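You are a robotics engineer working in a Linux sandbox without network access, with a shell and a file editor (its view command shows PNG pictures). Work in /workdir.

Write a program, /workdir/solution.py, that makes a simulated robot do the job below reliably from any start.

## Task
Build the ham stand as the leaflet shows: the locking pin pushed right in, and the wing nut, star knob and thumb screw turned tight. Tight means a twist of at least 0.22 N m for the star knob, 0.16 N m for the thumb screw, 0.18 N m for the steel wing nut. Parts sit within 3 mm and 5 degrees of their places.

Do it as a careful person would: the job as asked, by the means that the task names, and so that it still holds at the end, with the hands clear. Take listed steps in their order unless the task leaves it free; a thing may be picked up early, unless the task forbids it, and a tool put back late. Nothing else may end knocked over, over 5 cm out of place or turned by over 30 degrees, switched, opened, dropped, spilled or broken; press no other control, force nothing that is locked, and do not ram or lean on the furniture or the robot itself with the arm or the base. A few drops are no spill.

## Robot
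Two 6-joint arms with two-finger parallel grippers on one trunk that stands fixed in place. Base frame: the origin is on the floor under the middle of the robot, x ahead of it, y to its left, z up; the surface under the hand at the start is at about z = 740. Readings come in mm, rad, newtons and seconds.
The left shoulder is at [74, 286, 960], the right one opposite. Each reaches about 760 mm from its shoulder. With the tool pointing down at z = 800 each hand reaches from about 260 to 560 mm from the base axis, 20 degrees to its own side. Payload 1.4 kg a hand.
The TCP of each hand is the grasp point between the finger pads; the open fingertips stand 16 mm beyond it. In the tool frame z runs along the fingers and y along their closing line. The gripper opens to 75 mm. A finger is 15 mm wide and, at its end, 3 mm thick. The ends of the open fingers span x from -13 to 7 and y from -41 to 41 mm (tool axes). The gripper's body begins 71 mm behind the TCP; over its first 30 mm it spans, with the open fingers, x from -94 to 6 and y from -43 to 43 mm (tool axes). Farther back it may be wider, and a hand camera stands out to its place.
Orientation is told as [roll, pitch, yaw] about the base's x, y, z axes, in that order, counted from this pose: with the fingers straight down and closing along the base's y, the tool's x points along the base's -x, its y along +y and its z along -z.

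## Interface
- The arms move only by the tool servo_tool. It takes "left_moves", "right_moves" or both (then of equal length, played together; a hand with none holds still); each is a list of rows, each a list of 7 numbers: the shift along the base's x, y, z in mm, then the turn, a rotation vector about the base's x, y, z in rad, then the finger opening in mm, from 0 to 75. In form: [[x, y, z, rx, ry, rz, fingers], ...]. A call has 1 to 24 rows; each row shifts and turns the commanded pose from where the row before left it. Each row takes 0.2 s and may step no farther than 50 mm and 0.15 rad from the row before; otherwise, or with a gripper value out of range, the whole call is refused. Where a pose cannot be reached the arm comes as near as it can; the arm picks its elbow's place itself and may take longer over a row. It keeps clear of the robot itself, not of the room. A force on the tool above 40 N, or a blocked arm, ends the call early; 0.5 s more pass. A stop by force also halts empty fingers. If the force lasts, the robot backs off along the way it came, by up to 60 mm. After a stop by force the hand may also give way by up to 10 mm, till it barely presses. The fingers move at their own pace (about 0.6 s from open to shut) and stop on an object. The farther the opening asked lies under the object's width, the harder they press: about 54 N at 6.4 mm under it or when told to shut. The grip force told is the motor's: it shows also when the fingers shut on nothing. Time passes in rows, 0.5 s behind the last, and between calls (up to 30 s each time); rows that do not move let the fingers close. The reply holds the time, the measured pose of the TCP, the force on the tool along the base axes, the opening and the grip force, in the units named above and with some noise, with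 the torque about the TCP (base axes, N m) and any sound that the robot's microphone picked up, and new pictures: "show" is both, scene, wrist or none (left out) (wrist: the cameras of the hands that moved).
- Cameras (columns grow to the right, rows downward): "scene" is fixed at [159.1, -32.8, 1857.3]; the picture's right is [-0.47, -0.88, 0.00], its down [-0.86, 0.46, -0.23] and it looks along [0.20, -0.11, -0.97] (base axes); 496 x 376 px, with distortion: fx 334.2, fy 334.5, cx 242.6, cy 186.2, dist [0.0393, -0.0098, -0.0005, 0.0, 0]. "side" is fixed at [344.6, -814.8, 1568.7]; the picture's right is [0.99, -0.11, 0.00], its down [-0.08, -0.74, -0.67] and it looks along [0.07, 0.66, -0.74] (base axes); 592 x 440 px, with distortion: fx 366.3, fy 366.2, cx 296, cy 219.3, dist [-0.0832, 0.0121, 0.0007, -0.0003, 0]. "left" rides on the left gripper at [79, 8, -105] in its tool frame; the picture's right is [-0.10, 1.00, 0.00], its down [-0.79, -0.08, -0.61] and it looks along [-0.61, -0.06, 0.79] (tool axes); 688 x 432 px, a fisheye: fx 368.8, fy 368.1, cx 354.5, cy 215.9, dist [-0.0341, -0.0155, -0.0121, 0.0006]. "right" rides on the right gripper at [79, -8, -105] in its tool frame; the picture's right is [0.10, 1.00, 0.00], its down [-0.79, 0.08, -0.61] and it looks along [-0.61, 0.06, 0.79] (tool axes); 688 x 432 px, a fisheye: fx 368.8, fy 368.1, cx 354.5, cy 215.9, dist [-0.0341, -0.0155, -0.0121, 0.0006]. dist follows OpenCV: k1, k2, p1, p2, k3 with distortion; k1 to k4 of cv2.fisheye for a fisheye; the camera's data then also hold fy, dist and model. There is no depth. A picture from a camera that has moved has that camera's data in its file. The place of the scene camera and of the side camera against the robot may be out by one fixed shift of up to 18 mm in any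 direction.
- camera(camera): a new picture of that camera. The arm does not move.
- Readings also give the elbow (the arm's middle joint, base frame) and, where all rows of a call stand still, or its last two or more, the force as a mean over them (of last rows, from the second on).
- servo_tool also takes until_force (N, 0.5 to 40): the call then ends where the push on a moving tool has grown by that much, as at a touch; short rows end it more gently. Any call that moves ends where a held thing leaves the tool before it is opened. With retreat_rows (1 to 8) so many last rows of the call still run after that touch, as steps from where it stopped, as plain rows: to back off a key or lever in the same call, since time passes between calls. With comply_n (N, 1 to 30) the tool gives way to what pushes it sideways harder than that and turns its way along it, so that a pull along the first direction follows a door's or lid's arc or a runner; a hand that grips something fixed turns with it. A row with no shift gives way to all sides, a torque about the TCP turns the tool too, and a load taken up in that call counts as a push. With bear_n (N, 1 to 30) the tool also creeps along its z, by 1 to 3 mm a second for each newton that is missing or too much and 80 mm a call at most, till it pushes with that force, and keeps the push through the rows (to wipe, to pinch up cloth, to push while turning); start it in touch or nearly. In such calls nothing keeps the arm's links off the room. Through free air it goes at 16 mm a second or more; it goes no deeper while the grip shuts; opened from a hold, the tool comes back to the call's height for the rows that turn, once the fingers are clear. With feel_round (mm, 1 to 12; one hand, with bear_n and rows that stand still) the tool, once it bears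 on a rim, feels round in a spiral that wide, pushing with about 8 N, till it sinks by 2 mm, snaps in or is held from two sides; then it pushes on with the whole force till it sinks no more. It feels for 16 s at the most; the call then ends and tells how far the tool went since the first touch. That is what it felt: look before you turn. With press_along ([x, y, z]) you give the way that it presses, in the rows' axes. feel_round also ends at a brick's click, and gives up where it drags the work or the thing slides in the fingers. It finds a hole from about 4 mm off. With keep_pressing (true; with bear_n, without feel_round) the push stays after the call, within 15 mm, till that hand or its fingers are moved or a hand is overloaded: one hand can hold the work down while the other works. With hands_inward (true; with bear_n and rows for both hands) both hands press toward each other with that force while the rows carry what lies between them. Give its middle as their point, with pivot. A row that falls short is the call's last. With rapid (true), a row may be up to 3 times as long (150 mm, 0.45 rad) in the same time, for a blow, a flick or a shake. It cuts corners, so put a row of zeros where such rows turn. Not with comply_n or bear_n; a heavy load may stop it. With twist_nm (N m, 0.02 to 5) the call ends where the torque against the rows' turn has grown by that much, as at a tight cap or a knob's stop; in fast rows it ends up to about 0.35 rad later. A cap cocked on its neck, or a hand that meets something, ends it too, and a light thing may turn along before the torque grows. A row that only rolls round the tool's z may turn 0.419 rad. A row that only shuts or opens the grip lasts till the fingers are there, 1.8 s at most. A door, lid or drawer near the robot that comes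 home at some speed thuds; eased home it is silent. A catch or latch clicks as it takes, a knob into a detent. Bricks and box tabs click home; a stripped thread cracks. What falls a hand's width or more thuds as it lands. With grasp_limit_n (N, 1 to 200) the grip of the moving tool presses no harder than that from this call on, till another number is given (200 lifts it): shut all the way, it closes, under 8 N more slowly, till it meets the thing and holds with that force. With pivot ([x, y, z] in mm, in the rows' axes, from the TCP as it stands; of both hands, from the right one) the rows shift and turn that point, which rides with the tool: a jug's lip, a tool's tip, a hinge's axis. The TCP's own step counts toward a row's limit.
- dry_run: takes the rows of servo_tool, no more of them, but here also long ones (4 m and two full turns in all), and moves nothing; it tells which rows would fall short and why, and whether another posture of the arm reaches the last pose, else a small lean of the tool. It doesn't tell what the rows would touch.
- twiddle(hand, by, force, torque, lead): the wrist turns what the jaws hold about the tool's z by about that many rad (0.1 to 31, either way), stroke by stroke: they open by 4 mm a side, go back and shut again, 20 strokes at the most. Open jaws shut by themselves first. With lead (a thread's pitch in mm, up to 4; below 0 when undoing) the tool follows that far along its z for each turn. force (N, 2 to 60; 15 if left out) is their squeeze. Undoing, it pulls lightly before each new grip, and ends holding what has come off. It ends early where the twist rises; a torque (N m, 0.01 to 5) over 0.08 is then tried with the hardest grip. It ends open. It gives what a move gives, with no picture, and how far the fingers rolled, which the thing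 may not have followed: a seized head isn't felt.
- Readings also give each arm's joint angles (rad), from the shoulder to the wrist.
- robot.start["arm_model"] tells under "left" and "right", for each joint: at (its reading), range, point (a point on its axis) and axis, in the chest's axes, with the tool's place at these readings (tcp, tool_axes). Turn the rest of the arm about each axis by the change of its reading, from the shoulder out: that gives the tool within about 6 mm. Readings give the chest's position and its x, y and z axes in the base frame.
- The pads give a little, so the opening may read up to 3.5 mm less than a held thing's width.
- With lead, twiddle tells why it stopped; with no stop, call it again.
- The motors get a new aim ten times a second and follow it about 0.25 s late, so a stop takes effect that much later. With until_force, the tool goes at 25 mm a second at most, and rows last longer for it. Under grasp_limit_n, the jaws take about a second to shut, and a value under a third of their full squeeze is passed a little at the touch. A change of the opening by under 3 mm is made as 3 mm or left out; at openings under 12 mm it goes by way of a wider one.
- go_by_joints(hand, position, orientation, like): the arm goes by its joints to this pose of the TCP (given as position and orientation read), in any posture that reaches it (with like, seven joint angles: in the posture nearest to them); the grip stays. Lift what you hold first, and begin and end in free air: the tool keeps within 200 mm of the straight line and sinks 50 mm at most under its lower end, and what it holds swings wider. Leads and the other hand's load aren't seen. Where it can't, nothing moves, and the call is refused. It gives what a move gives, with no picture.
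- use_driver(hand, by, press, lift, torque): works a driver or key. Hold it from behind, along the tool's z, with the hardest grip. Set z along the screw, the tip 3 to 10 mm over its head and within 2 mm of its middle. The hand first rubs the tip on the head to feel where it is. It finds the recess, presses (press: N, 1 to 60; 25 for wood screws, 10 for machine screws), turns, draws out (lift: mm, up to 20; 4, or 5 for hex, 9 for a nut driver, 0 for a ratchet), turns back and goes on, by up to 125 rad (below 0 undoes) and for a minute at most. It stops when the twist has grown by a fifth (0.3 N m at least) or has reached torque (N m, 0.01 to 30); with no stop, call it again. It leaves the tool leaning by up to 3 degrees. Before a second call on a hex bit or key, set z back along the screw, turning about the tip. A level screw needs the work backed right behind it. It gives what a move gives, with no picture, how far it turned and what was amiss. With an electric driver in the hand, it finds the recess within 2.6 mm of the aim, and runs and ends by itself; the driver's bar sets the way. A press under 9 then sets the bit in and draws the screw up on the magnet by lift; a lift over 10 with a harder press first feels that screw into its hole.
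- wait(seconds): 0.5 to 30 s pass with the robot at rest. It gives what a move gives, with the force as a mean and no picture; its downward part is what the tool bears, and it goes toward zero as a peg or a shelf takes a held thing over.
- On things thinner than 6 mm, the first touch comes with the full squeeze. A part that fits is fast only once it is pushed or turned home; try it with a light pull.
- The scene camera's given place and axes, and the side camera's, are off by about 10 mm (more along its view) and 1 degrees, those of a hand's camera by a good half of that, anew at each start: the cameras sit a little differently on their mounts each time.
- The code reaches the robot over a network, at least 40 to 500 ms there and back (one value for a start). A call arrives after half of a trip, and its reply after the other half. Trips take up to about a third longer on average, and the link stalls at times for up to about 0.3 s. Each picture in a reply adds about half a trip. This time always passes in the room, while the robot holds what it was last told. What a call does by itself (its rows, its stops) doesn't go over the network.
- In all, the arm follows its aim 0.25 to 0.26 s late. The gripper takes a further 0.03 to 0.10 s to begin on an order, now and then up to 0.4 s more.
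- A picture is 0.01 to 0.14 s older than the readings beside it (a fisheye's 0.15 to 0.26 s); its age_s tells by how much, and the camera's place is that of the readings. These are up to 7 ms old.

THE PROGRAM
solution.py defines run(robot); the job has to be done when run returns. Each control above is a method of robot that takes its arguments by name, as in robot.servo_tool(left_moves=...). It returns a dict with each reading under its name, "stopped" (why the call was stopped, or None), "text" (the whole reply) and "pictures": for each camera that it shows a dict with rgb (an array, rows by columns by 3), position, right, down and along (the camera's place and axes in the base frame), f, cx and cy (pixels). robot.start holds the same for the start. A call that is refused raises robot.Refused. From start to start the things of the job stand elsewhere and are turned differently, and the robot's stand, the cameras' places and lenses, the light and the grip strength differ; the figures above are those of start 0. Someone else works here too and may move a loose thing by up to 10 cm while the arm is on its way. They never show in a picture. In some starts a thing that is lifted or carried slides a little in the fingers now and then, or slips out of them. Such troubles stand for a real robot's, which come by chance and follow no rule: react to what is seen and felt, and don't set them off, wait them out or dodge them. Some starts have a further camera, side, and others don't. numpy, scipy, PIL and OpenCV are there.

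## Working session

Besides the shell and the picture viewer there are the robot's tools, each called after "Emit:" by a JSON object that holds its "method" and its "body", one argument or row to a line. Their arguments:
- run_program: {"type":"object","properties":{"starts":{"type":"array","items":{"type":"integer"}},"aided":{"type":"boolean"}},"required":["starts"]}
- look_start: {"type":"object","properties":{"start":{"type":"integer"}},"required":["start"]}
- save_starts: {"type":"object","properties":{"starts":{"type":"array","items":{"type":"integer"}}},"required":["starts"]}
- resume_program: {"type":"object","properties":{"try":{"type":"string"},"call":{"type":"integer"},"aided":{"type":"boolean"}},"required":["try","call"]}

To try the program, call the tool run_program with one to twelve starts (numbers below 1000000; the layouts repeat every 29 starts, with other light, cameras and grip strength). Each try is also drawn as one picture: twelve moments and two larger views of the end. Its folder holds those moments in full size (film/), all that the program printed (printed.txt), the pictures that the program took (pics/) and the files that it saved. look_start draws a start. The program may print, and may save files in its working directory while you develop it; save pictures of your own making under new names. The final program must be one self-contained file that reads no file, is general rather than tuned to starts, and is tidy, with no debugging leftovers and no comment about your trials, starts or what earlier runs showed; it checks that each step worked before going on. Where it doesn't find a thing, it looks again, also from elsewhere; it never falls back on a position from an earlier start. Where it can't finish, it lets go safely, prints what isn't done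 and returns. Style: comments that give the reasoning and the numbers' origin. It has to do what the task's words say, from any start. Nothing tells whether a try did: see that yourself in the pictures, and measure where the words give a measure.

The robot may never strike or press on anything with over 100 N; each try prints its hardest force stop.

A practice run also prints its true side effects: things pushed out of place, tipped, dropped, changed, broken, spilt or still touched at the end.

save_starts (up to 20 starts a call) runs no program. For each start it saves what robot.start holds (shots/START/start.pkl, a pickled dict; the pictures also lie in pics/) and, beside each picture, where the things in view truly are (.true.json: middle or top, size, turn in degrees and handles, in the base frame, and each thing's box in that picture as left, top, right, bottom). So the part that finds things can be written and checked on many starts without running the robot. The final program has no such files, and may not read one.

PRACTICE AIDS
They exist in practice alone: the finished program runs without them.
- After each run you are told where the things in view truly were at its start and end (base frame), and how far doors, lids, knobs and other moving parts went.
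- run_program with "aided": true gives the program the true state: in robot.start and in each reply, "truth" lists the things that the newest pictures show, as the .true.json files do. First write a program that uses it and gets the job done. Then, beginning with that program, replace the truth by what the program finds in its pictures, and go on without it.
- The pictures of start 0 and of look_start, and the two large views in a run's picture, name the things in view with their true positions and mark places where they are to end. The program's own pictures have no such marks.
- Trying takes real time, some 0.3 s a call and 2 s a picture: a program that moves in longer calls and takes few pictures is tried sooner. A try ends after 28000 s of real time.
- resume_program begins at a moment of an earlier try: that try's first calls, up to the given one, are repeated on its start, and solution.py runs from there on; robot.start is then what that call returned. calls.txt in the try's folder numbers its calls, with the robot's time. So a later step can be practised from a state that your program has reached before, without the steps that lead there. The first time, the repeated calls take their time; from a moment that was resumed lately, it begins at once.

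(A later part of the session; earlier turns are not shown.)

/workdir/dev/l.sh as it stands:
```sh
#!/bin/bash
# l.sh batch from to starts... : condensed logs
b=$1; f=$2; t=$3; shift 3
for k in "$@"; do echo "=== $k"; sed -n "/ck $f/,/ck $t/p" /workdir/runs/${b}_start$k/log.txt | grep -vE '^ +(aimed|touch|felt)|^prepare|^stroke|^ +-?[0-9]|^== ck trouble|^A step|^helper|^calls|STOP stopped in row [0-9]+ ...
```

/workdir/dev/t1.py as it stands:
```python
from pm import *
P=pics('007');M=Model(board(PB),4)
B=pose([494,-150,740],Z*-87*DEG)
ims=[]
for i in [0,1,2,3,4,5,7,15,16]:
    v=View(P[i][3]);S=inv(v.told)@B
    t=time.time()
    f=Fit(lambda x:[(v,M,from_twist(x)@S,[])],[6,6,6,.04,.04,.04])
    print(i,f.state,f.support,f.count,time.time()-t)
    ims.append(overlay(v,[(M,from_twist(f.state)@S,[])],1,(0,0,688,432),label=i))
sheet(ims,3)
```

```bash
cd /workdir; cat src/j_fitting.py
```

```text
# ------------------------------------------------------------------ fitting

class Joint:
    """Where a part belongs on its host.

    seat is its pose there, out the way out and tip the point of it that meets
    the host first. Heights count from the seat: at hover it is clear of the host,
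    at stroke it meets the hole's mouth, from leave on it stays by itself and
    at thread it slides no farther. tight is the twist that a thread needs.
    Seen farther than astray beside its place, the part is not on its host.
    """

    def __init__(self, kind, host, seat, stroke, out=Z, tip=(0, 0, 0), hover=0, leave=0, thread=0, tight=0, astray=4.5):
        self.kind, self.host, self.seat, self.out, self.tip = kind, host, pose(seat), out, np.array(tip)
        self.hover, self.stroke, self.leave, self.thread = max(hover, stroke + 12), stroke, max(leave, thread), thread
        self.tight, self.astray = tight, astray


class Fitting:
    """Puts one part onto its host."""

    def __init__(self, hands, joint):
        self.hands, self.finder, self.bench, self.joint = hands, hands.finder, hands.bench, joint
        self.thing, self.host = self.bench.add(joint.kind), self.bench.add(joint.host)
        self.arm, self.helper, self.turn = None, None, np.eye(4)

    @property
    def out(self):
        return self.host.pose[:3, :3] @ self.joint.out

    def place(self, height, turn=None):
        return self.host.pose @ shifted(self.joint.seat, height * self.joint.out) @ (self.turn if turn is None else turn)

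    def tool(self, height):
        return self.place(height) @ inv(self.thing.local)

    def offset(self):
        """How far the part's tip is out of its seat, and how far aside."""
        miss = apply(self.thing.pose, self.joint.tip) - apply(self.place(0), self.joint.tip)
        return miss @ self.out, norm(np.cross(miss, self.out))

    def tables(self):
        """Each arm's costs of fitting the part, for each of its like turns and each grasp."""
        joint, holds, out = self.joint, grasps(self.joint.kind), {}
        tools = np.array([[self.place(joint.stroke, turn) @ grasp.tool for grasp in holds] for turn in joint.kind.same])
        for arm in self.bench.arms:
            # A camera behind the hole's mouth is of little help, and one straight over it sees no height.
            facing = unit((tools @ arm.camera.local)[..., :3, 3] - apply(self.place(joint.stroke), joint.tip)) @ self.out
            # The part may sit some mm off in the grip. A grip that has to leave it half way costs 4 more.
            out[arm] = np.interp(facing, (0, 0.4, 0.82, 1), (5, 0, 0, 1.5)) + np.min([
                4 * (lowest > joint.thread) + self.hands.planner.table(
                    arm, self.thing, holds, [self.place(lowest, turn) for turn in joint.kind.same], self.out * (joint.hover - lowest))
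                for lowest in {max(height - 4, 0) for height in (joint.thread, joint.leave)}], axis=0)
        return out

    def bring(self):
        """Fetches the part and holds it over its place."""
        try:
            if self.thing.parent is not self.host:
                self.finder.locate(self.thing)
        except Trouble:
            if self.arm:  # if it is nowhere on the table, the next attempt looks on its host again
                self.thing.put(self.host, self.place(self.joint.leave), np.ones(6) / 10)
                self.thing.lost = False
            raise
        joint, tables = self.joint, self.tables()
        if min(costs.min() for costs in tables.values()) == np.inf:
            raise Trouble(f"no hand reaches the place of the {joint.kind.name}")
        self.arm = self.hands.fetch(self.thing, {arm: costs.min(axis=0) for arm, costs in tables.items()})
        self.helper = None
        self.turn = joint.kind.same[tables[self.arm][:, grasps(joint.kind).index(self.arm.grip)].argmin()]
        self.hands.go(self.arm, self.tool(joint.hover))

    def call_helper(self):
        """The other hand's camera looks on from the side; if it did already, from a new one."""
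        helper, joint, skin = self.bench.other(self.arm), self.joint, self.joint.kind.skin
        points = apply(self.place(joint.stroke + 5), skin[np.linalg.norm(skin - joint.tip, axis=1) < 30])
        used = [arm.camera.pose[:3, 3] for arm in filter(None, (self.arm, self.helper))]
        others = None, (self.arm.solve(self.tool(joint.thread))[0], self.arm.grip.opening)
        cost, joints = self.finder.viewpoints(helper, points, used, 30 * DEG, (self.thing,), others)
        note('helper cost', cost)
        self.helper = None
        if joints is not None:
            with contextlib.suppress(Trouble):
                self.bench.travel(helper, joints, 0)
                self.helper = helper

    def watch(self):
        """Both cameras look at the part and its host."""
        for arm in filter(None, (self.arm, self.helper)):
            self.hands.watch(arm, self.host, *[self.thing] * (arm.held is None))

    @property
    def tip(self):
        return apply(self.thing.local, self.joint.tip)

    def aim(self, gap, within, aside=0):
        self.arm.settle(shifted(self.tool(self.joint.stroke + gap), aside * np.ones(3)), within, self.tip, self.out)

    def slide(self, distance):
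        """Moves the part straight out by so many mm, or in."""
        self.arm.follow(self.arm.line(shifted(self.arm.pose, distance * self.out), 1.5), free=False)

    def probe(self, radius, sweep):
        """Sets the part's tip on its host and feels about in circles, going across by sweep where the wrist alone can't."""
        arm, stroke, along = self.arm, self.joint.stroke, np.outer(self.out, self.out)
        ease = (np.eye(3) - along) @ arm.levers(self.tip) @ arm.nimble(self.tip).T @ (np.eye(3) - along)
        aside = sweep / 2 * np.linalg.eigh(ease + along)[1][:, 0]
        arm.follow(arm.line(shifted(self.tool(stroke + 4), aside), 1))  # all joints take up the way in, and show their friction
        self.aim(3, 0.8, aside)
        note('  aimed', np.round(self.offset(), 1))
        arm.follow(arm.line(shifted(self.tool(stroke - 1), aside), 1), free=False)
        note('  touch', np.round(self.offset(), 1))
        # The arm is soft: 5 mm too far press with 1 to 2 N.
        arm.wiggle(shifted(self.tool(stroke - 1), -aside), -self.out, radius, self.tip, 5)
        note('  felt', np.round(self.offset(), 1))
        self.host.jolt()

    def enter(self):
        """Gets the part's tip onto its host."""
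        for attempt, sweep in enumerate((0, 5, -5, 0, 7, -7, 0, 9, -9)):
            self.aim(8, 2)
            if not sweep:
                self.call_helper()
            self.watch()
            if self.host.unseen > 3:
                raise Trouble(f"the {self.joint.host.name} is not where it was")
            self.probe(2 + 0.2 * attempt, sweep)
            for _ in range(2):
                self.slide(-5)
                self.watch()
                height, aside = self.offset()
                depth = self.joint.stroke - height
                note('enter', attempt, round(depth, 1), round(aside, 1), tr_note(self))
                if depth > max(aside, 3) and aside < self.joint.astray:
                    return
                if depth < 2 or aside > self.joint.astray:
                    break
            self.slide(depth + 8)
        raise Trouble(f"the {self.joint.kind.name} does not go on")

    def lowest(self):
        """How far in the hand can lead the part, the way it has come to hold it."""
        grip, heights = self.arm.grip, np.linspace(self.joint.leave, self.joint.thread, 20)
        costs = self.hands.planner.costs(self.arm, self.thing, np.array([self.tool(height) for height in heights]),
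                                         np.tile((grip.opening, grip.width), (20, 1)), 0 * Z)
        return heights[np.minimum.accumulate(costs < np.inf)].min(initial=self.joint.leave)

    def sink(self):
        """Leads the part on to its seat, backing off a little where it catches."""
        caught, lowest = 0, self.lowest()
        # In the grip the pictures may be some mm out, and the last quarter of the way it goes by itself.
        enough = lowest + max(3.7, (self.joint.stroke - lowest) / 4)
        while caught < (2 if self.offset()[0] < enough else 5):
            height = self.offset()[0]
            aim = max(height - 12, lowest - 4)
            if caught:
                self.slide(2)
            self.arm.wiggle(self.tool(aim), -self.out, 1 + 0.5 * caught, self.tip)
            self.host.jolt()
            if aim < lowest or self.offset()[0] > aim + 4:
                self.watch()
                note('sink', caught, np.round(self.offset(), 1), 'lowest', lowest, tr_note(self))
                if self.offset()[0] < lowest + 2.2:
                    break
                caught += self.offset()[0] > height - 2
        if self.offset()[0] > enough or self.offset()[1] > self.joint.astray + 0.7:
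            raise Trouble(f"the {self.joint.kind.name} does not go home")

    def release(self):
        self.arm.relax()
        height = np.clip(self.offset()[0], self.joint.thread, self.joint.leave)
        self.turn = np.eye(4)  # all its like turns are the same thing, and its own riders count from this one
        self.thing.put(self.host, self.place(height), [0.4, 0.4, 0.4, 0.008, 0.008, 0.008])
        self.hands.let_go(self.arm)
        self.watch()

    def fit(self):
        self.bring()
        mark(self, 'hover')
        self.enter()
        self.sink()
        self.release()
        mark(self, 'placed')

    def finish(self):
        """A part that has caught on its way is taken off and put on anew."""
        if not self.home():
            self.fit()

    def home(self):
        return self.offset()[0] < 2.5

    def guesses(self):
        """Poses at which the part may stand on its host."""
        return [self.thing.pose] + [self.place(height) for height in np.arange(0, self.joint.stroke, 5)]

    def inspect(self):
        """Measures in close looks how the part stands on its host; tells whether two of them show it there."""
        thing, shots, sigma = self.thing, [], [0.5, 0.5, 1.5, 0.015, 0.015, 2 / self.thing.model.radius]
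        for _ in range(3):
            shots += self.finder.close_looks(apply(thing.pose, self.joint.kind.skin), 2, (thing,), 35 * DEG, shots)
            if not shots:
                continue

            def fits(where):
                thing.put(self.host, where, sigma if self.joint.out[2] else np.array(sigma)[[0, 2, 1, 3, 5, 4]])
                for shot in shots[-2:]:
                    with shot.revisit():
                        yield self.bench.fit(shot.arm, shot.view, thing).evidence
            list(fits(max(self.guesses(), key=lambda where: sum(fits(where)))))
            count = 0
            for shot in shots:
                with shot.revisit():
                    count += self.bench.observe(shot.arm, shot.view, thing, 0.2 if thing.kind is NUT else None)
            note('inspect', thing.kind.name, count, len(shots), np.round(self.offset(), 1), tr_note(self))
            if count > 1:
                return True
        if len(shots) < 2:
            raise Trouble(f"no camera gets at the {thing.kind.name}")
        return False

    def stands(self):
        """Whether the part is on its host at all."""
        if self.thing.parent is self.host and not self.inspect():
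            self.thing.lose()
        return self.thing.parent is self.host

    def check(self):
        return self.stands() and self.home()

    def attempt(self):
        """Does what is still to be done of this step."""
        if self.check():
            return
        if not self.stands():
            self.fit()
        self.finish()
        if not self.check():
            raise Trouble(f"the {self.joint.kind.name} is not home")

    def withdraw(self, arm):
        """Draws the part off its host, if it is partly on."""
        height, aside = self.offset()
        if aside < 10 and height < self.joint.hover:
            self.arm = arm
            self.slide(self.joint.hover - height)


class Pinning(Fitting):
    """The pin goes in level, beside the upright. Where no grip can follow it all the way, the fingertips push it home."""

    PIVOT = np.array([-180, 0, 0])
    angle = 0.0  # how far the stand has been swung

    def swung(self, angle):
        """The board's pose with its socket drawn aside; it turns about its far feet."""
        return turned(self.host.pose, apply(self.host.pose, self.PIVOT), angle * Z)

    def handle(self, angle):
        """The cost, the arm and the grasp of swinging the stand by its upright, taken low so that it does not tip."""
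        post, planner = self.bench.things[POST], self.hands.planner
        holds = [grasp for grasp in grasps(POST) if grasp.depth == 5 and apply(grasp.tool, 5 * Z)[2] < 70]
        costs = {arm: planner.wear(post, arm, holds) for arm in self.bench.arms}
        loose = [other for other in self.bench.things.values() if other.parent is self.bench.table and other is not self.host]
        for where in [self.swung(share * angle) for share in np.linspace(0, 1, 4)]:
            skin = apply(where, BOARD.skin)
            gap = min(other.model.distance(apply(inv(other.pose), skin)).min() for other in loose)
            if angle * self.angle >= 0 and min(gap - 5, -self.bench.top.distance(skin).max()) < 0:  # the way back is free
                return np.inf, None, None
            with self.host.suppose(None, where):
                for arm, row in costs.items():
                    row += planner.table(arm, post, holds, [post.pose], 0 * Z, row < np.inf)[0] / 4
        arm = min(costs, key=lambda arm: costs[arm].min())
        return costs[arm].min(), arm, holds[costs[arm].argmin()]

    def swing(self, angle):
        cost, arm, grasp = self.handle(angle)
        if cost == np.inf:
            raise Trouble("the stand can't be turned")
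        self.hands.close_on(arm, self.bench.things[POST], grasp)
        pivot, start, got, force = apply(self.host.pose, self.PIVOT), arm.pose, 0.0, 2.5
        # The stand slides under 3 to 4 N; the push grows until it does.
        while (angle - got) * np.sign(angle) > 0.015 and force < 10:
            step, before = np.clip(angle - got, -0.07, 0.07), got
            way = np.sign(angle) * unit(np.cross(Z, arm.pose[:3, 3] - pivot))
            stopped = arm.follow(arm.line(turned(start, pivot, (got + step) * Z), 2.5), free=False, lead=arm.strain(force * way, 5 * Z))
            got = wrap(heading(arm.pose[:3, 3] - pivot) - heading(start[:3, 3] - pivot))
            force += 10 if stopped else (got - before) / step < 0.5
            note('  swing', round(got / DEG, 1), force, arm.force, tilt_err(arm.pose, turned(start, pivot, got * Z)))
        self.host.lay(self.swung(got), 4, 0.03)
        self.angle += got
        self.hands.let_go(arm)
        self.finder.locate(self.host)

    def bring(self):
        """Where no hand gets at the cross hole well, the stand is first turned a little."""
        options = []
        for angle in np.array([0, 8, -8, 14, -14, 20, -20, 27, -27, 34, -34, 42, -42]) * DEG:
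            cost = bool(angle) * 1.5 + abs(angle) * 2.5
            if cost < min(options, default=(np.inf,))[0] - 1 and (not angle or self.handle(angle)[0] < np.inf):
                with self.host.suppose(None, self.swung(angle)):
                    options.append((cost + min(costs.min() for costs in self.tables().values()), abs(angle), angle))
        note('swing options', [(round(c, 1), round(a / DEG)) for c, _, a in options])
        if min(options)[2]:
            self.swing(min(options)[2])
        super().bring()

    def attempt(self):
        super().attempt()
        while abs(self.angle) > 0.1:
            self.swing(-np.clip(self.angle, -0.4, 0.4))

    def guesses(self):
        return [self.thing.pose] + [self.place(height, lying(Y, roll)) for height in np.arange(0, 45, 5) for roll in (0, 30, -30)]

    def finish(self):
        for _ in range(3):
            if not super().home():
                self.push()

    def push(self):
        height, square = self.offset()[0], np.eye(4)
        options = [(cost + poke.cost, arm, poke) for arm in self.bench.arms for poke, cost in zip(
            pokes(), self.hands.planner.table(arm, self.thing, pokes(), [self.place(0, square)], self.out * (height + 15))[0])]
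        cost, arm, poke = min(options, key=lambda option: option[0])
        if cost == np.inf:
            raise Trouble("no finger reaches the locking pin")
        if arm is not self.arm:
            self.finder.park(self.bench.other(arm))
            self.arm, self.helper = arm, None

        def tool(height):
            return self.place(height, square) @ poke.tool

        def tip():
            return (apply(arm.pose, 16 * Z) - apply(tool(0), 16 * Z)) @ self.out
        self.hands.go(arm, tool(height + 15), 0)
        self.watch()
        arm.settle(tool(self.offset()[0] + 6), 1, 16 * Z, self.out)
        for _ in range(8):
            # The pin slides under 2 N; from 6 N on the whole stand does.
            before = tip()
            arm.follow(arm.line(tool(max(before - 12, -3)), 2), free=False, lead=arm.strain(-2 * self.out))
            note('  push', round(before, 1), round(tip(), 1), arm.force)
            if tip() < -1 or before - tip() < 0.5:
                break
        self.thing.local = shifted(self.thing.local, self.joint.out * (np.clip(tip(), 0, height) - self.offset()[0]))
        self.thing.blur([0.1, 2, 0.1, 0.003, 0.2, 0.003])
        self.host.blur([1, 3, 0, 0, 0, 0.015])
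        arm.follow(arm.line(tool(tip() + 15), 3))
        self.watch()
```

```bash
cd /workdir; cat src/h_plans.py src/i_hands.py
```

```text
# ------------------------------------------------------------------ choosing grasps

BACK = pose((0, 0, -40))  # the open hand comes and goes along its fingers, from this far
LIFT = 45 * Z             # enough to draw the ring and the screw out of the holder


class Grasp:
    """The tool's pose in a part's frame, the width that it holds and how far it opens to take it."""

    def __init__(self, tool, width, depth, play, skew=0.0, cost=0.0):
        self.tool, self.width, self.depth, self.skew, self.cost = tool, width, depth, skew, cost
        self.opening = min(round(width + play + 45 * skew), OPEN)

    def holds(self, opening):
        """Whether shut fingers stand this far apart on the part. Their pads give a little."""
        return max(self.width - 5, 0.4) < opening < self.width + 2.5 + 30 * self.skew

    def room(self, other):
        """The gap that this hand keeps as it comes, shuts, opens and goes, while another holds the same part."""
        wide, shut = hand_balls(self.opening), hand_balls(round(self.width))
        balls = np.vstack([wide, wide + (0, 0, -8, 0), wide + (0, 0, -20, 0), shut, (wide + shut) / 2])
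        return (hand_body(round(other.width)).gap(apply(inv(other.tool) @ self.tool, balls[:, :3])) - balls[:, 3]).min()


@functools.lru_cache(maxsize=None)
def grasps(kind, skew=0.0):
    """All ways to hold a part. Skewed ones only serve to fetch a part that lies badly."""
    out = []
    for middle, axis, width, *tips in kind.pinches:
        across = unit(np.cross(axis, np.cross(X if abs(axis[2]) > 0.7 else Z, axis)))
        turns = [rot(skew * rot(axis * angle * DEG) @ across) for angle in range(0, 360, 45)]
        # The pads grip near their tips: the part lies 5 to 12 mm beyond the TCP.
        depths = [(5, 16, 0), (9, 16, 0.15), (10 if tips else 12, 16 if width > 10 else 8, 0.6)]
        for turn, (depth, play, cost), sign, angle in itertools.product(
                turns if skew else turns[:1], depths, (1, -1), np.arange(0, 360, 7.5)):
            along = rot(axis * angle * DEG) @ across
            axes = turn @ np.column_stack([np.cross(sign * axis, along), sign * axis, along])
            grasp = Grasp(pose(middle - depth * axes[:, 2], axes), width, depth, play, skew,
                          cost + norm(middle - kind.model.middle) / 50 + 4 * skew + 0.5 * len(tips))
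            x, _, z = apply(inv(grasp.tool), np.reshape(tips, (-1, 3))).T
            if (np.min([16 - z, 7 - x, x - np.interp(-z, -FINGER_Z, FINGER_BACK)], axis=0) < 0.7).any():
                continue
            wide = hand_balls(grasp.opening)
            balls = np.vstack([wide, wide + (0, 0, -20, 0), wide if skew else hand_balls(round(width + 4))])
            if (kind.model.gap(apply(grasp.tool, balls[:, :3])) - balls[:, 3]).min() > 0:
                out.append(grasp)
    return out


@functools.lru_cache(maxsize=None)
def pokes():
    """All ways to set the shut fingertips on the end of the pin's head. The straighter, the stiffer the arm."""
    out = []
    for axes in Rotation.random(3000, 0).as_matrix():
        tool = pose((0, -25.7, 0) - axes @ (2, 0, 16), axes)
        points = apply(tool, hand_balls(0)[:, :3])
        beyond = points[(abs(points[:, [0, 2]]) < 11).all(axis=1), 1].max() + 25.7
        if axes[2, 2] < 0 and beyond < 6:
            out.append(Grasp(shifted(tool, -beyond * Y), 0, 16, 0, cost=2 * (1 - axes[1, 2])))
    return out


def over_table(holds, where):
    """Which of some grasps keep the open hand over the table while the part is at a pose."""
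    return np.array([hand_heights(where @ grasp.tool, grasp.opening).min() > FLOOR + 0.9 for grasp in holds])


class Planner:
    """Weighs grasps by how well the arms reach them and how free the hand stays."""

    def __init__(self, bench):
        self.bench, self.rng, self.tried = bench, bench.rng, []

    def wear(self, thing, arm, holds):
        """A grasp that has been tried before, and its neighbours, cost more, so that a new attempt differs."""
        tools, costs = np.array([grasp.tool for grasp in holds]), np.zeros(len(holds))
        for old in (grasp.tool for what, hand, grasp in self.tried if (what, hand) == (thing, arm)):
            costs += np.exp(-(((tools - old)[:, :3] * (2, 2, 2, 0.07)) ** 2).sum(axis=(1, 2)))
        return costs + [grasp.cost for grasp in holds]

    def costs(self, arm, thing, tools, openings, shift, give=0):
        """The cost of holding a thing at each tool pose, of moving it by shift and of coming or leaving empty.

        openings has two columns: the fingers open, and shut on the thing. The hand may brush other things by give mm.
        """
        joints, room = arm.solve(np.array([tools, tools @ BACK, shifted(tools, shift)]))
        room = room.min(axis=0)
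        gaps, ignore = np.where(room > 0.04, np.inf, 0), (thing, self.bench.other(arm))
        for stage, share, shut in ((1, 0, 0), (1, 1, 0), (2, 1, 1), (2, 0, 1), (1, 0.3, 0), (1, 0.6, 0)):
            for opening in np.unique(openings[:, shut]):
                index = np.flatnonzero((openings[:, shut] == opening) & (gaps > 0.9))
                if len(index):
                    angles = (1 - share) * joints[0, index] + share * joints[stage, index]
                    gaps[index] = np.minimum(gaps[index], self.bench.clearance(arm, angles, opening, ignore) + give)
        return np.where(gaps > 0.9, 0.1 / room.clip(0.04) + 1.5 / gaps.clip(0.9), np.inf)

    def table(self, arm, thing, holds, poses, shift, allowed=True, give=0):
        """Costs for each pose of the thing (rows) and each of some grasps (columns)."""
        tools, openings = np.array([grasp.tool for grasp in holds]), np.array([(grasp.opening, grasp.width) for grasp in holds])
        out = np.full((len(poses), len(holds)), np.inf)
        rows, columns = np.nonzero(np.broadcast_to(allowed, out.shape))
        for first in range(0, len(rows), 3000):
            i, j = rows[first:first + 3000], columns[first:first + 3000]
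            out[i, j] = self.costs(arm, thing, np.array(poses)[i] @ tools[j], openings[j], shift, give)
        return out

    def spots(self, thing, ways, arm, tool, count):
        """Free places on the near half of the table for some ways of lying, in random order, out of so many tried.

        They are in an arm's reach with the tool at its pose on the thing. A small thing needs room for the hand that comes for it.
        """
        bench, kind = self.bench, thing.kind
        ways = np.array([shifted(way, -apply(way, kind.model.middle) * (1, 1, 0)) for way in ways])
        poses = np.tile(np.eye(4), (count, 1, 1))
        poses[:, :3, :3] = about_axis(Z, self.rng.uniform(0, 2 * np.pi, count))
        poses[:, :2, 3] = self.rng.uniform((200, -480), (500, 450), (count, 2))
        poses = poses @ ways[self.rng.integers(len(ways), size=count)]
        poses = poses[arm.solve(poses @ tool)[1] > 0.04]
        others = [(other.model, inv(other.pose)) for other in bench.things.values() if other is not thing]
        for where, room in zip(poses, np.linspace(50 if kind.small else 25, 25, len(poses))):
            skin = apply(where, kind.skin)
            if bench.top.distance(skin).max() < -40 and all(model.distance(apply(back, skin)).min() > room for model, back in others):
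                yield where

    def pickings(self, thing):
        """Grasps with the least skew that gets hold of a thing where it lies, and each able arm's costs of them."""
        for give, skew in itertools.product((0, 2.5), np.array([0, 12, 24, 36]) * DEG):
            holds = grasps(thing.kind, skew) if skew else grasps(thing.kind)
            costs = {arm: self.table(arm, thing, holds, [thing.pose], LIFT, give=give)[0] + 4 * give for arm in self.bench.arms}
            costs = {arm: row + self.wear(thing, arm, holds) for arm, row in costs.items() if row.min() < np.inf}
            if costs:
                break
        return holds, costs

    def draw(self, costs, spread=0.7):
        """A random index, the likelier the cheaper."""
        return np.argmin(costs - spread * self.rng.gumbel(size=costs.shape))

    def meeting(self, thing, giver, given, taken):
        """The cost and the thing's pose of a hand-over between two grasps."""
        bench, taker = self.bench, self.bench.other(giver)
        poses = np.tile(np.eye(4), (400, 1, 1))
        poses[:, :3, :3] = Rotation.random(400, self.rng).as_matrix()
        poses[:, :3, 3] = self.rng.uniform((300, -120, 860), (500, 120, 1050), (400, 3))
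        ends = [(giver, given), (taker, taken)]
        room = np.min([arm.solve(poses @ grasp.tool @ back)[1] for arm, grasp in ends for back in (np.eye(4), BACK)], axis=0)
        for k in np.argsort(-room)[:4]:
            if room[k] > 0.15:
                joints = {arm: arm.solve(poses[k] @ grasp.tool @ np.array([np.eye(4), BACK]))[0] for arm, grasp in ends}
                others = {bench.other(arm): (joints[arm][0], grasp.width) for arm, grasp in ends}
                if all(bench.clearance(arm, joints[arm], grasp.opening, (thing, bench.other(arm)), (thing.kind, inv(grasp.tool))).min() > 25
                       and bench.clearance(arm, joints[arm], grasp.opening, (thing,), others=others[arm]).min() > 5
                       for arm, grasp in ends):
                    return 0.2 / room[k], poses[k]
        return np.inf, None

    def by_hand(self, thing, arm, starts, ends):
        """A random leg that ends in the other hand: (cost, arm, its grasp, the thing's pose, the other hand's grasp)."""
        holds = grasps(thing.kind)
        for _ in range(30 if ends.min() < np.inf else 0):
            i, j = self.draw(starts), self.draw(ends)
            if holds[i].room(holds[j]) > 6 and holds[j].room(holds[i]) > 6:
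                cost, where = self.meeting(thing, arm, holds[i], holds[j])
                return 3.5 + (starts[i] + cost + ends[j]) / 2, arm, holds[i], where, holds[j]
        return (np.inf,)

    def by_table(self, thing, arm, firsts, starts, ends, stand, tool):
        """A random leg that ends on the table, where the thing stands in a given way and a given grip of it is in reach."""
        for spot in itertools.islice(self.spots(thing, [stand], arm, tool, 2000), 1):
            total = starts + self.table(arm, thing, firsts, [spot], LIFT, starts < np.inf, 1)[0]
            if total.min() < np.inf:
                rest = min((costs + self.table(hand, thing, grasps(thing.kind), [thing.kind.settled(spot)], LIFT, costs < np.inf)[0]).min()
                           for hand, costs in ends.items())
                # If no grip leads on from there, the part is at least brought within good reach.
                rest = min(rest, 22 + norm(spot[:2, 3] - (330, 0)) / 100)
                return 3 + (total.min() + rest) / 2, arm, firsts[total.argmin()], spot, None
        return (np.inf,)

    def choose(self, thing, ends):
        """The next leg toward a goal, where ends holds each arm's cost of each grasp there.

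        Gives the hand and the grasp to take the thing with, the pose to bring it to
        if that grasp does not do for the goal, and the other hand's grasp if it takes over there.
        """
        kind, holds, (firsts, starts) = thing.kind, grasps(thing.kind), self.pickings(thing)
        ends = {arm: costs + self.wear(thing, arm, holds) for arm, costs in ends.items()}
        least, legs, skew = min(costs.min() for costs in ends.values()), [(np.inf,)], firsts[0].skew
        ends = {arm: costs - least for arm, costs in ends.items()}
        for arm in () if skew else starts:
            total = starts[arm] + ends[arm] - self.wear(thing, arm, holds)
            legs.append((total.min(), arm, holds[total.argmin()], None, None))
        # The more grasps lead on from a way of lying, the likelier it is that one of them will be in reach.
        shares = np.exp(-np.minimum(*ends.values()))
        hopes = [-np.log(np.mean(shares * over_table(holds, kind.settled(stand))) + 1e-6) for stand in kind.stands]
        again, puts = (np.array([hope + 20 * ~over_table(some, stand) for hope, stand in zip(hopes, kind.stands)]) for some in (holds, firsts))
        onward = {arm: np.minimum(costs, 3 + again.min(axis=0)) for arm, costs in ends.items()}
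        if skew:  # such a grip is too loose to turn the part over
            puts += [[20 * (stand[2, :3] @ thing.pose[2, :3] < 0.9)] for stand in kind.stands]
        for count in range(150):
            # A second grip costs 3; the longer the search, the less it asks.
            if min(leg[0] for leg in legs) < 3.5 + count / 15:
                break
            for arm, costs in starts.items():
                way, index = divmod(self.draw(costs + puts, 0.7 + count / 40), len(firsts))
                legs.append(self.by_table(thing, arm, firsts, costs, onward, kind.stands[way], firsts[index].tool))
                if not skew:
                    legs.append(self.by_hand(thing, arm, costs, ends[self.bench.other(arm)]))
        best = min(legs, key=lambda leg: leg[0])
        if best[0] == np.inf:
            raise Trouble(f"no hand can take the {thing.kind.name}")
        note('leg', thing.kind.name, round(best[0], 1), best[1].name, 'w', best[2].width, 'skew', round(best[2].skew, 2), 'direct' if best[3] is None else 'handover' if best[4] else 'spot', *([] if best[3] is None or best[4] else best[3][2, :3].round(1)))
        return best[1:]


# ------------------------------------------------------------------ taking and putting

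class Hands:
    """Takes, carries and sets down parts, looking before each step."""

    def __init__(self, finder):
        self.finder, self.bench = finder, finder.bench
        self.planner = Planner(self.bench)

    def go(self, arm, tool, opening=None):
        joints, room = arm.solve(tool)
        if room < 0.01:
            raise Trouble(f"the {arm.name} arm does not reach")
        self.bench.travel(arm, joints, opening)

    def watch(self, arm, *things):
        """Looks at what the hand holds and at some more things; tells whether these were in their places."""
        view = arm.look()
        if arm.held:
            self.check_grip(arm, view)
        return self.bench.scan(arm, view, things)

    def check_grip(self, arm, view):
        """A held part may have slid or swung between the pads."""
        arm.held.nudge(0.2)
        self.bench.observe(arm, view, arm.held, wary=True)

    def raised(self, tool, opening):
        """A tool pose, raised till the hand is 5 mm over the table."""
        return shifted(tool, Z * max(TABLE + 5 - hand_heights(tool, opening).min(), 0))

    def reach_in(self, arm, goal, within, point):
        """Brings the open hand to a pose. If a finger lands on something, it lifts off, lines up and comes again."""
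        # A fingertip that drags on the table sticks, so the last few mm lead straight down.
        # Where a part lies so low that they are to be near the table, they feel for it.
        gap = hand_heights(goal, round(arm.opening))[:24].min() - TABLE
        high = self.raised(goal, round(arm.opening))
        low = shifted(goal, -Z * (gap + 2.5) * (gap < 1.5))
        for _ in range(3):
            arm.settle(high, within, point)
            short = apart(arm.pose, high)[0]
            if short < 4.5:
                return arm.follow(arm.line(low, 1.5), free=False) if apart(high, low)[0] > 1 else None
            arm.follow(arm.line(arm.pose @ pose(-8 * Z), 2), free=False)
            arm.settle(high @ pose(-(short + 6) * Z), 1.5, point)
        raise Trouble(f"something is in the way of the {arm.name} hand")

    def close_on(self, arm, thing, grasp, looks=2):
        """Comes in by two stages, with a look before so many of them. The first also shows the joints' friction on this way."""
        other = self.bench.other(arm)
        if not other.held:
            self.finder.park(other)
        self.planner.tried.append((thing, arm, grasp))
        self.go(arm, thing.pose @ grasp.tool @ BACK, grasp.opening)
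        for stage in range(2):
            seen = stage >= looks or self.watch(arm, thing)
            if other.held is thing:
                self.watch(other)
            # A small part may show badly, but on its host or in the other hand it is where they are.
            if not seen and (thing.parent is self.bench.table or (thing.parent.unseen and (arm.unseen or not other.held))):
                raise Trouble(f"the {thing.kind.name} is not where it was")
            goal = thing.pose @ grasp.tool
            if stage:
                self.reach_in(arm, goal, 1 if looks > 1 else 1.3, grasp.depth * Z)
            else:
                arm.settle(self.raised(goal @ pose(-16 * Z), grasp.opening), 2 if looks > 1 else 4)
        arm.clasp(0)
        arm.grip = grasp
        if not grasp.holds(arm.opening):
            raise Trouble(f"the grip on the {thing.kind.name} is {arm.opening} mm wide")

    def take(self, arm, thing, grasp):
        self.close_on(arm, thing, grasp)
        # The pads centre the part and square it to themselves.
        sigma = np.array([1, 0.3, 1, 0.02, 0.04, 0.02]) + grasp.skew * np.array([3, 3, 3, 0.5, 0.5, 0.5])
        thing.put(arm, arm.pose @ inv(grasp.tool), sigma, arm.pose @ pose(grasp.depth * Z))
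        arm.held = thing
        arm.friction.blur(8)
        giver = self.bench.other(arm)
        if giver.held is thing:
            arm.relax()
            self.let_go(giver)
            self.finder.park(giver)
        else:
            arm.follow(arm.line(shifted(arm.pose, LIFT), 6))
        self.watch(arm)

    def let_go(self, arm):
        """Opens the hand at ease and draws it back."""
        arm.held = None
        arm.relax()
        arm.clasp(arm.grip.opening)
        self.bench.back_off(arm)

    def set_down(self, arm, spot):
        thing, table = arm.held, self.bench.table
        local = inv(table.pose) @ spot

        def tool(height):
            return shifted(table.pose @ local, height * Z) @ inv(thing.local)
        self.go(arm, tool(LIFT[2]))
        self.watch(arm)
        arm.settle(tool(8), 1.5)
        arm.follow(arm.line(tool(-3), 2), free=False)
        thing.lay(thing.kind.settled(table.pose @ local), 3, 4 / thing.model.radius)
        self.let_go(arm)

    def put_away(self, arm):
        """Lays what a hand holds on any free spot: as it lies safely, or else as the grip allows."""
        thing = arm.held
        anyhow = [on_table(thing.model, pose(turn=turn)) for turn in Rotation.random(200, self.bench.rng).as_matrix()]
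        for ways in (thing.kind.stands, anyhow):
            spots = self.planner.spots(thing, ways, arm, inv(thing.local), 40000)
            spots = np.array(list(itertools.islice(spots, 500))).reshape(-1, 4, 4)
            openings = np.tile((arm.grip.opening, arm.opening), (len(spots), 1))
            costs = self.planner.costs(arm, thing, spots @ inv(thing.local), openings, LIFT, 3)
            if (costs < np.inf).any():
                self.set_down(arm, spots[costs.argmin()])
                return thing.lose() if ways is anyhow else None
        raise Trouble(f"there is no place to put down the {thing.kind.name}")

    def bring_near(self, thing):
        """Lays a thing where it is easy to take."""
        self.finder.locate(thing)
        holds, costs = self.planner.pickings(thing)
        if costs:
            arm = min(costs, key=lambda arm: costs[arm].min())
            self.take(arm, thing, holds[costs[arm].argmin()])
            self.put_away(arm)

    def fetch(self, thing, ends):
        """Gets a thing into a hand with a grasp that does for its goal; gives that hand."""
        for _ in range(5):
            arm, grasp, where, taken = self.planner.choose(thing, ends)
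            self.take(arm, thing, grasp)
            if where is None:
                return arm
            if taken:
                self.go(arm, where @ inv(thing.local))
                self.watch(arm)
                self.take(self.bench.other(arm), thing, taken)
                return self.bench.other(arm)
            self.set_down(arm, where)
            self.finder.locate(thing)
        raise Trouble(f"the {thing.kind.name} does not get into a good grip")
```

```bash
cd /workdir; cat src/k_threads.py src/l_job.py; cat dev/full.py dev/build.sh; cat dev/fake.py
```

```text
# ------------------------------------------------------------------ threads

class Screwing(Fitting):
    """Turns a part down its thread, stroke by stroke. Its angle counts from its host's x; it falls as the part tightens."""

    LENGTH = 6 * 2 * np.pi  # from where a thread takes to its seat; measured, and the same for all three

    def __init__(self, hands, joint):
        super().__init__(hands, joint)
        self.start, self.turned, self.tight = 0.0, 0.0, False
        self.snag = -1.0    # how far it had turned when it last resisted
        self.idle = [0.06]  # N m that the reading shows while the thread runs free

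    def angle(self):
        return heading((inv(self.host.pose) @ self.thing.pose)[:3, 0])

    def after(self, turn):
        """The part's pose after so much more of a turn."""
        return self.place(self.joint.thread * max(1 - (self.turned + turn) / self.LENGTH, 0), yawed(self.angle() - turn))

    def release(self):
        super().release()
        self.start, self.turned, self.tight, self.snag = self.angle(), 0.0, False, -1.0

    def guesses(self):
        half = np.pi / len(self.joint.kind.same)
        return [self.after(0) @ yawed(turn) for turn in np.arange(-half, half - 0.1, 15 * DEG)]

    def stands(self):
        return super().stands() if self.turned < 2 * np.pi else self.inspect() or True  # a turn on, it can't fall off

    def check(self):
        """The count of turns tells that it is tight on its seat and not jammed on its way; else the pictures must."""
        return self.tight and (self.turned > self.LENGTH - 1 or super().check())

    def options(self, arm, depth):
        """Grips on the part's widest level, from above or aside, as (worth, run, arm, grasp); run is how far each can turn it.

        Worth more are the hand of the last stroke, upright fingers, and a paddle's faces rather than
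        its edges, off which the pads slide at 0.4 to 0.6 N m.
        """
        planner, level = self.hands.planner, self.joint.kind.pinches[0][0][2]
        holds = [grasp for grasp in grasps(self.joint.kind)
                 if grasp.depth == depth and grasp.tool[2, 2] < 0.01 and abs(apply(grasp.tool, depth * Z)[2] - level) < 1]
        runs = np.full(len(holds), -np.inf)
        for turn in np.arange(0, np.clip(self.LENGTH + 0.7 - self.turned, 0.7, 3.3), 0.1):
            going = (runs > turn - 0.15) | (turn == 0)
            runs[planner.table(arm, self.thing, holds, [self.after(turn)], 0 * Z, going)[0] < 3] = turn
        return [(run - 0.5 * grasp.tool[2, 2] - cost - 0.15 * (grasp.width > 10) + 0.4 * (arm is self.arm), run, arm, grasp)
                for grasp, run, cost in zip(holds, runs, planner.wear(self.thing, arm, holds)) if run > 0.15]

    def twist(self):
        """By how many N m the part resists more than a free thread does."""
        arm = self.arm
        return (arm.torque + np.cross(arm.pose[:3, 3] - self.thing.pose[:3, 3], arm.force) / 1000) @ self.out - np.median(self.idle)

    def grip(self):
        """Takes hold for the longest stroke and gives its length; nearer the fingertips only where room is short."""
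        options = []
        for depth, arm in itertools.product((5, 9, 12), self.bench.arms):
            if depth == 5 or max((option[1] for option in options), default=0) < 5 / depth:
                options += self.options(arm, depth)
        if not options:
            raise Trouble(f"no hand can turn the {self.joint.kind.name}")
        _, run, self.arm, grasp = max(options, key=lambda option: option[0])
        self.hands.close_on(self.arm, self.thing, grasp, looks=1)
        self.hands.planner.tried.pop()  # only grips that have failed are shunned
        self.turned += wrap(self.start - self.turned - self.angle())
        note('stroke', self.arm.name, round(run / DEG), 'lean', round(np.arccos(-grasp.tool[2, 2]) / DEG), 'op', self.arm.opening, round(self.turned / 2 / np.pi, 2), np.round(self.offset(), 1), end='')
        return run

    def stroke(self):
        """Turns the part as far as one grip goes, or until it is tight."""
        run = self.grip()
        arm, grip, asked, got = self.arm, inv(self.after(0)) @ self.arm.pose, 0.0, 0.0
        # The grip as it has come out must leave room to draw back, too.
        turns = np.arange(0.15, run, 0.05)
        run = turns[arm.solve(np.array([self.after(turn) @ grip @ BACK for turn in turns]))[1] < 0.01].min(initial=run)
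        while asked < run - 0.02 and not self.tight:
            # On its seat the twist grows by 0.7 to 1.4 N m a rad, so the steps there are short.
            past = self.turned - self.snag
            step = 0.04 if past < 0.1 else 0.12 if past < 0.5 else max(self.LENGTH - 0.8 - self.turned, 0.12)
            turns = np.linspace(asked, min(asked + step, run), int(min(step, run) / 0.09) + 3)[1:]
            path, asked = arm.through([self.after(turn - got) @ grip for turn in turns]), turns[-1]
            stopped = arm.follow(path, free=False, twist_nm=0.3)
            turn = 1.5 + wrap(-heading((inv(self.after(0)) @ arm.pose @ inv(grip))[:3, 0]) - 1.5)
            self.thing.put(self.host, self.after(turn), [0.05, 0.05, 0.1, 0.002, 0.002, 0.08])
            self.turned, got = self.turned + turn, got + turn
            if stopped or self.twist() > 0.1:
                self.snag = self.turned
            elif step > 0.5:
                self.idle.append(self.twist() + np.median(self.idle))
            note(f' {self.twist():.2f}', end='')
            if not arm.grip.holds(arm.opening):
                raise Trouble(f"the pads have slid off the {self.joint.kind.name}")
            # Two readings in a row must pass the mark by three times their noise.
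            if self.twist() > self.joint.tight + 0.08:
                arm.clasp(0)
                self.tight = self.twist() > self.joint.tight + 0.07
            if stopped or len(path) < len(turns):
                break
        note('', arm.opening, 'TIGHT' * bool(self.tight))
        self.hands.let_go(arm)
        self.host.jolt()

    def finish(self):
        self.helper, self.tight = None, False
        for _ in range(120):
            if not self.tight and self.turned < 1.5 * self.LENGTH:
                self.stroke()


# ------------------------------------------------------------------ the job

# In the leaflet's order.
STEPS = [(Fitting, Joint(REST, BOARD, (-150, 0, 24), 18, tip=(82, 0, 0))),
         (Screwing, Joint(NUT, BOARD, (-68, 0, 27), 15, thread=6, tight=0.18, astray=2.8)),
         (Fitting, Joint(POST, BOARD, (150, 0, 24), 40)),
         (Pinning, Joint(PIN, BOARD, (150, -34.8, 44.5), 60.3, -Y, tip=(0, 60.3, 0), leave=37)),
         (Fitting, Joint(ARM, POST, (0, 0, 150), 19.5, hover=45)),
         (Screwing, Joint(KNOB, POST, (0, 0, 170), 15, thread=7.5, tight=0.22)),
         (Fitting, Joint(RING, ARM, (-80, 0, 20), 18, tip=(0, 0, -18))),
         (Screwing, Joint(SCREW, RING, (0, 0, 48), 38, thread=7.5, tight=0.16))]


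class Job:
    TRIES = 10

    def __init__(self, robot):
        self.bench = Bench(robot)
        self.finder = Finder(self.bench)
        self.hands, self.done = Hands(self.finder), 0
        self.steps = {joint.kind: way(self.hands, joint) for way, joint in STEPS}

    def clear(self):
        """Empties both hands, without dropping anything, and takes them away."""
        for arm in sorted(self.bench.arms, key=lambda arm: bool(arm.held)):
            if arm.held:
                self.steps[arm.held.kind].withdraw(arm)
                self.hands.put_away(arm)
            elif arm.order == 0 and arm.opening > 0.5 and arm.grip:
                self.hands.let_go(arm)
            self.finder.park(arm)

    def persist(self, action):
        """Tries an action till it works. Whatever went wrong may also have moved the stand or lifted the ring out."""
        for attempt in range(self.TRIES):
            try:
                if attempt:
                    self.clear()
                    if not self.bench.things[BOARD].lost:
                        self.finder.locate(self.bench.things[BOARD])
                    if STEPS[self.done % len(STEPS)][1].host is RING:
                        self.steps[RING].attempt()
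                return action()
            except (Trouble, ValueError, self.bench.left.robot.Refused) as error:
                troubled(error)
                print(f"A step has failed: {error}.")
        raise Trouble(f"{self.TRIES} attempts in a row have failed")

    def prepare(self):
        """Brings near what would be hard to reach behind the stand by the time it is needed."""
        def effort(thing):
            holds, costs = self.hands.planner.pickings(thing)
            return min((row.min() + 10 * holds[0].skew for row in costs.values()), default=np.inf)

        steps = list(self.steps.values())
        for index, step in enumerate(steps):
            if not step.thing.lost:
                with contextlib.ExitStack() as stand:
                    for earlier in steps[:index]:
                        stand.enter_context(earlier.thing.suppose(earlier.host, earlier.joint.seat))
                    later = effort(step.thing)
                note('prepare', step.thing.kind.name, round(later, 1))
                if later > 3 and later > effort(step.thing) + 1.5:
                    self.hands.bring_near(step.thing)

    def survey(self):
        self.persist(lambda: self.finder.survey(self.finder.calibrate()))
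        self.persist(self.prepare)

    def build(self):
        for step in list(self.steps.values())[self.done:]:
            mark(step, 'begin')
            self.persist(step.attempt)
            self.done += 1
        self.persist(self.steps[RING].attempt)  # it only stands in its hole, and the screw's strokes have pulled at it

    def leave(self):
        for _ in range(3):
            with contextlib.suppress(Trouble):
                return self.clear()


def run(robot):
    job = Job(robot)
    try:
        job.survey()
        job.build()
    except Trouble as trouble:
        undone = [joint.kind.name for _, joint in STEPS[job.done:]] or [RING.name]
        print(f"Giving up: {trouble}. Not in place: {', '.join(undone)}.")
    finally:
        job.leave()

class TimeUp(BaseException): pass
@guarded
def run(robot):
    global JOB
    Job.TRIES=4
    JOB=job=Job(robot);spy(job.bench,False)
    send=Arm.send
    def timed(*a,**k):
        if time.time()-robot.t0>4300: raise TimeUp
        return send(*a,**k)
    Arm.send=timed
    try:
        try:
            job.survey()
            if robot.truth: print(versus(job.bench,robot.truth))
            job.build();builtins.print('DONE');print('DONE')
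        except Trouble as t: print('GIVING UP',t);builtins.print('GIVING UP',t)
        job.leave()
    except TimeUp: print('TIME UP');builtins.print('TIME UP')
#!/bin/bash
# build.sh main.py : dev build of solution.py
cd /workdir; cat src/*.py dev/tools.py dev/rec.py "$@" > solution.py; python -m py_compile solution.py
# the whole plan on a perfect kinematic robot with perfect sight:  fake.py [short] starts
import env
from env import *
from p1 import scene
from multiprocessing import Pool
class Fake:
    class Refused(Exception): pass
    def __init__(s,J):
        s.J=J;s.P={a.name:forward(a.side,a.motors)[0] for a in J.bench.arms};s.op={'left':75,'right':75};s.log=[];s.truth={};s.t0=time.time();s.base=0
    def save(s,*a): pass
    def reply(s):
        r={'stopped':None};s.log.append(0)
        for a in s.J.bench.arms:
            h=a.name;P=s.P[h];q=inverse(a.side,P)[0];q=q-a.sag(q);P=forward(a.side,q)[0]
            r[h+'_position']=P[:3,3];r[h+'_orientation']=Rotation.from_matrix(P[:3,:3]@TOOL_DOWN).as_euler('xyz');r[h+'_joint angles']=np.insert(q,2,0)
            w=s.J.hands.planner.tried[-1][2].width if getattr(a,'closing',0) else 0
            if s.op[h]==0 and a.opening>1 and s.clasping==h: w=s.width;s.w[h]=w
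            r[h+'_opening']=s.op[h] if s.op[h] else s.w[h]
            if s.op[h]: s.w[h]=0
            r[h+'_ft_force']=np.zeros(3);r[h+'_torque']=np.zeros(3)
        return r
    clasping=None;w={'left':0,'right':0}
    def servo_tool(s,**k):
        for h in s.P:
            for row in k.get(h+'_moves',[]):
                assert norm(row[:3])<50 and norm(row[3:6])<.15 and 0<=row[6]<=75,row
                s.P[h]=pose(s.P[h][:3,3]+row[:3],rot(row[3:6])@s.P[h][:3,:3]);s.op[h]=row[6]
        return s.reply()
    def go_by_joints(s,hand,position,orientation,like):
        s.P[hand]=pose(position,Rotation.from_euler('xyz',orientation).as_matrix()@TOOL_DOWN);return s.reply()
    def wait(s,seconds): return s.reply()
def one(k):
    J=scene(k);B=J.bench;R=Fake(J);R.w=dict(R.w);out=[];t0=time.process_time()
    env.note=lambda *a,**kw: out.append(' '.join(map(str,a)).replace('np.float64',''))
    env.print=env.note;env.mark=lambda s,t: None
    env.troubled=lambda e: out.append('TROUBLE '+' < '.join(f'{t.name}' for t in traceback.extract_tb(e.__traceback__)[::-1]))
    Friction.IDLE=Friction.IDLE*0;Friction.PER_LOAD=Friction.PER_LOAD*0;Job.TRIES=3
    for a in B.arms: a.robot=R;a.friction=Friction(a.side);a.command=a.motors;a.look=lambda:None;a.order=a.opening=75
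    B.observe=lambda *a,**k: True;B.scan=lambda *a,**k: True
    J.finder.locate=lambda t: None
    J.finder.close_looks=lambda *a,**k: []
    oc=J.hands.close_on
    def close_on(arm,thing,grasp,*a):
        R.width=grasp.width;old=arm.clasp
        def clasp(o,**k): R.clasping=arm.name;old(o,**k);R.clasping=None
        arm.clasp=clasp
        try: oc(arm,thing,grasp,*a)
        finally: del arm.clasp
    J.hands.close_on=close_on
    for s in J.steps.values():
        s.inspect=lambda:True
        if isinstance(s,Screwing):
            s.LENGTH=2*np.pi*(1 if 'short' in sys.argv else 6);s.twist=lambda s=s:max(s.turned-s.LENGTH,0)
    try: J.persist(J.prepare);J.build();out.append('DONE');J.leave()
    except Exception as e: out.append('GAVE UP '+traceback.format_exc()[-600:])
    open(f'/tmp/fake{k}.txt','w').write('\n'.join(out))
    keep=[o for o in out if o.startswith(('leg','TROUBLE','A step','GAVE','DONE','swing opt','  push'))]
    return f'== {k} {time.process_time()-t0:.0f}s calls {len(R.log)} strokes {sum(o.startswith("stroke") for o in out)}\n  '+'; '.join(o.replace('leg ','').replace(' skew 0.0','') for o in keep)
if __name__=='__main__':
  with Pool(2,maxtasksperchild=1) as p:
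    for s in p.imap(one,[int(a) for a in sys.argv[1:] if a.isdigit()] or range(29)): builtins.print(s,flush=True)
```

```bash
cd /workdir; sed -i 's/def close_on(arm,thing,grasp,\*a):/def close_on(arm,thing,grasp,*a,**kw):/; s/try: oc(arm,thing,grasp,\*a)/try: oc(arm,thing,grasp,*a,**kw)/' dev/fake.py; cat dev/p1.py; cat dev/env.py; W=170 dev/l.sh 068 begin3 XX 102 | head -30; cat /tmp/t1.py
```

```text
# offline: prepare and swing choices on the surveyed layouts
from env import *
from multiprocessing import Pool
import io
def scene(k):
    F,shots,truth=load_shots(f'02[678]_start{k}');B=F.bench
    old=pickle.load(open(f'/workdir/dev/cache/{k}.pkl','rb'));K=all_kinds()
    for n,w in old.items(): B.add(K[n]).lay(w,3,.1)
    B.floor=FLOOR
    for a in B.arms: a.motors=F.station(a,-22,220,10,0,1020);a.held=None;a.grip=None
    J=object.__new__(Job);J.bench,J.finder,J.hands,J.done=B,F,Hands(F),0;J.steps={j.kind:w(J.hands,j) for w,j in STEPS}
    return J
class Stop(Exception): pass
def one(k):
    global note
    J=scene(k);out=[];t0=time.process_time()
    note=lambda *a,**k: out.append(' '.join(map(str,a)).replace('prepare ','').replace('np.float64',''))
    J.hands.bring_near=lambda t: out.append('NEAR')
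    J.prepare();t1=time.process_time()
    for kind in (REST,NUT,POST): s=J.steps[kind];s.thing.parent,s.thing.local=s.host,s.joint.seat
    s=J.steps[PIN]
    def stop(*a): raise Stop
    J.finder.locate=stop;s.swing=lambda a: (out.append(f'SWING {a/DEG:.0f} {s.handle(a)[0]:.1f} {s.handle(a)[1].name}'),stop())
    try: s.bring()
    except Stop: pass
    return f'{k} {t1-t0:.0f}s {time.process_time()-t1:.0f}s '+' | '.join(o[-14:] if i<8 and len(o)<20 else o for i,o in enumerate(out))
if __name__=='__main__':
  with Pool(2) as p:
    for s in p.imap(one,[int(a) for a in sys.argv[1:]] or range(29)): print(s,flush=True)
import glob,pickle,json,sys,time,os
_src=''.join(open(f).read() for f in sorted(glob.glob(os.environ.get('SRC','/workdir/src')+'/*.py')))
open('/workdir/all.py','w').write(_src);exec(compile(_src,'/workdir/all.py','exec'),globals())
exec(open('/workdir/dev/tools.py').read())
sys.path.insert(0,'/workdir/dev')
from sheet import sheet
def pics(run):
    return [l for l in pickle.load(open(glob.glob(f'/workdir/runs/{run}*/log.pkl')[0],'rb')) if l[0]=='pic']
exec(open('/workdir/dev/rec.py').read())
=== 102
[884] t=2150  begin3 call 884
swing options [((inf), 0)]
confirm locking pin 2 2 [23.4]
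[888] TROUBLE no hand reaches the place of the locking pin bring < bring < fit < attempt
confirm board 2 2 [242.6  14.9]
swing options [((inf), 0)]
confirm locking pin 2 2 [73.9]
[903] TROUBLE no hand reaches the place of the locking pin bring < bring < fit < attempt
confirm board 2 2 [317.5  -9.3]
swing options [((inf), 0)]
confirm locking pin 2 2 [75.5]
[917] TROUBLE no hand reaches the place of the locking pin bring < bring < fit < attempt
confirm board 2 2 [267.3 -30.1]
swing options [((inf), 0)]
confirm locking pin 2 2 [66.8]
[928] TROUBLE no hand reaches the place of the locking pin bring < bring < fit < attempt
GIVING UP 4 attempts in a row have failed
import sys; sys.path.insert(0,'/workdir/dev')
import env
from env import *
for run in sys.argv[1:]:
    k,tag=run.split(':')
    R=Replay(k); J=load(f'/workdir/runs/{k}/ck_{tag}.pkl',R)
    st=J.steps[NUT]; t=st.thing
    J.hands.planner.tried=[]
    print('==',k,t.pose[:3,3].round(),t.pose[2,:3].round(2))
    tb=st.tables(); ends={a:c.min(axis=0) for a,c in tb.items()}
    for i in range(4):
        t0=time.process_time()
        try: arm,g,where,taken=J.hands.planner.choose(t,ends)
        except Trouble as e: print(e,time.process_time()-t0); break
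        print('   ',round(time.process_time()-t0,1),'s',None if where is None else (where[:3,3].round(),where[2,:3].round(2)))
        if where is None: break
        t.lay(NUT.settled(where),1,.1)
```

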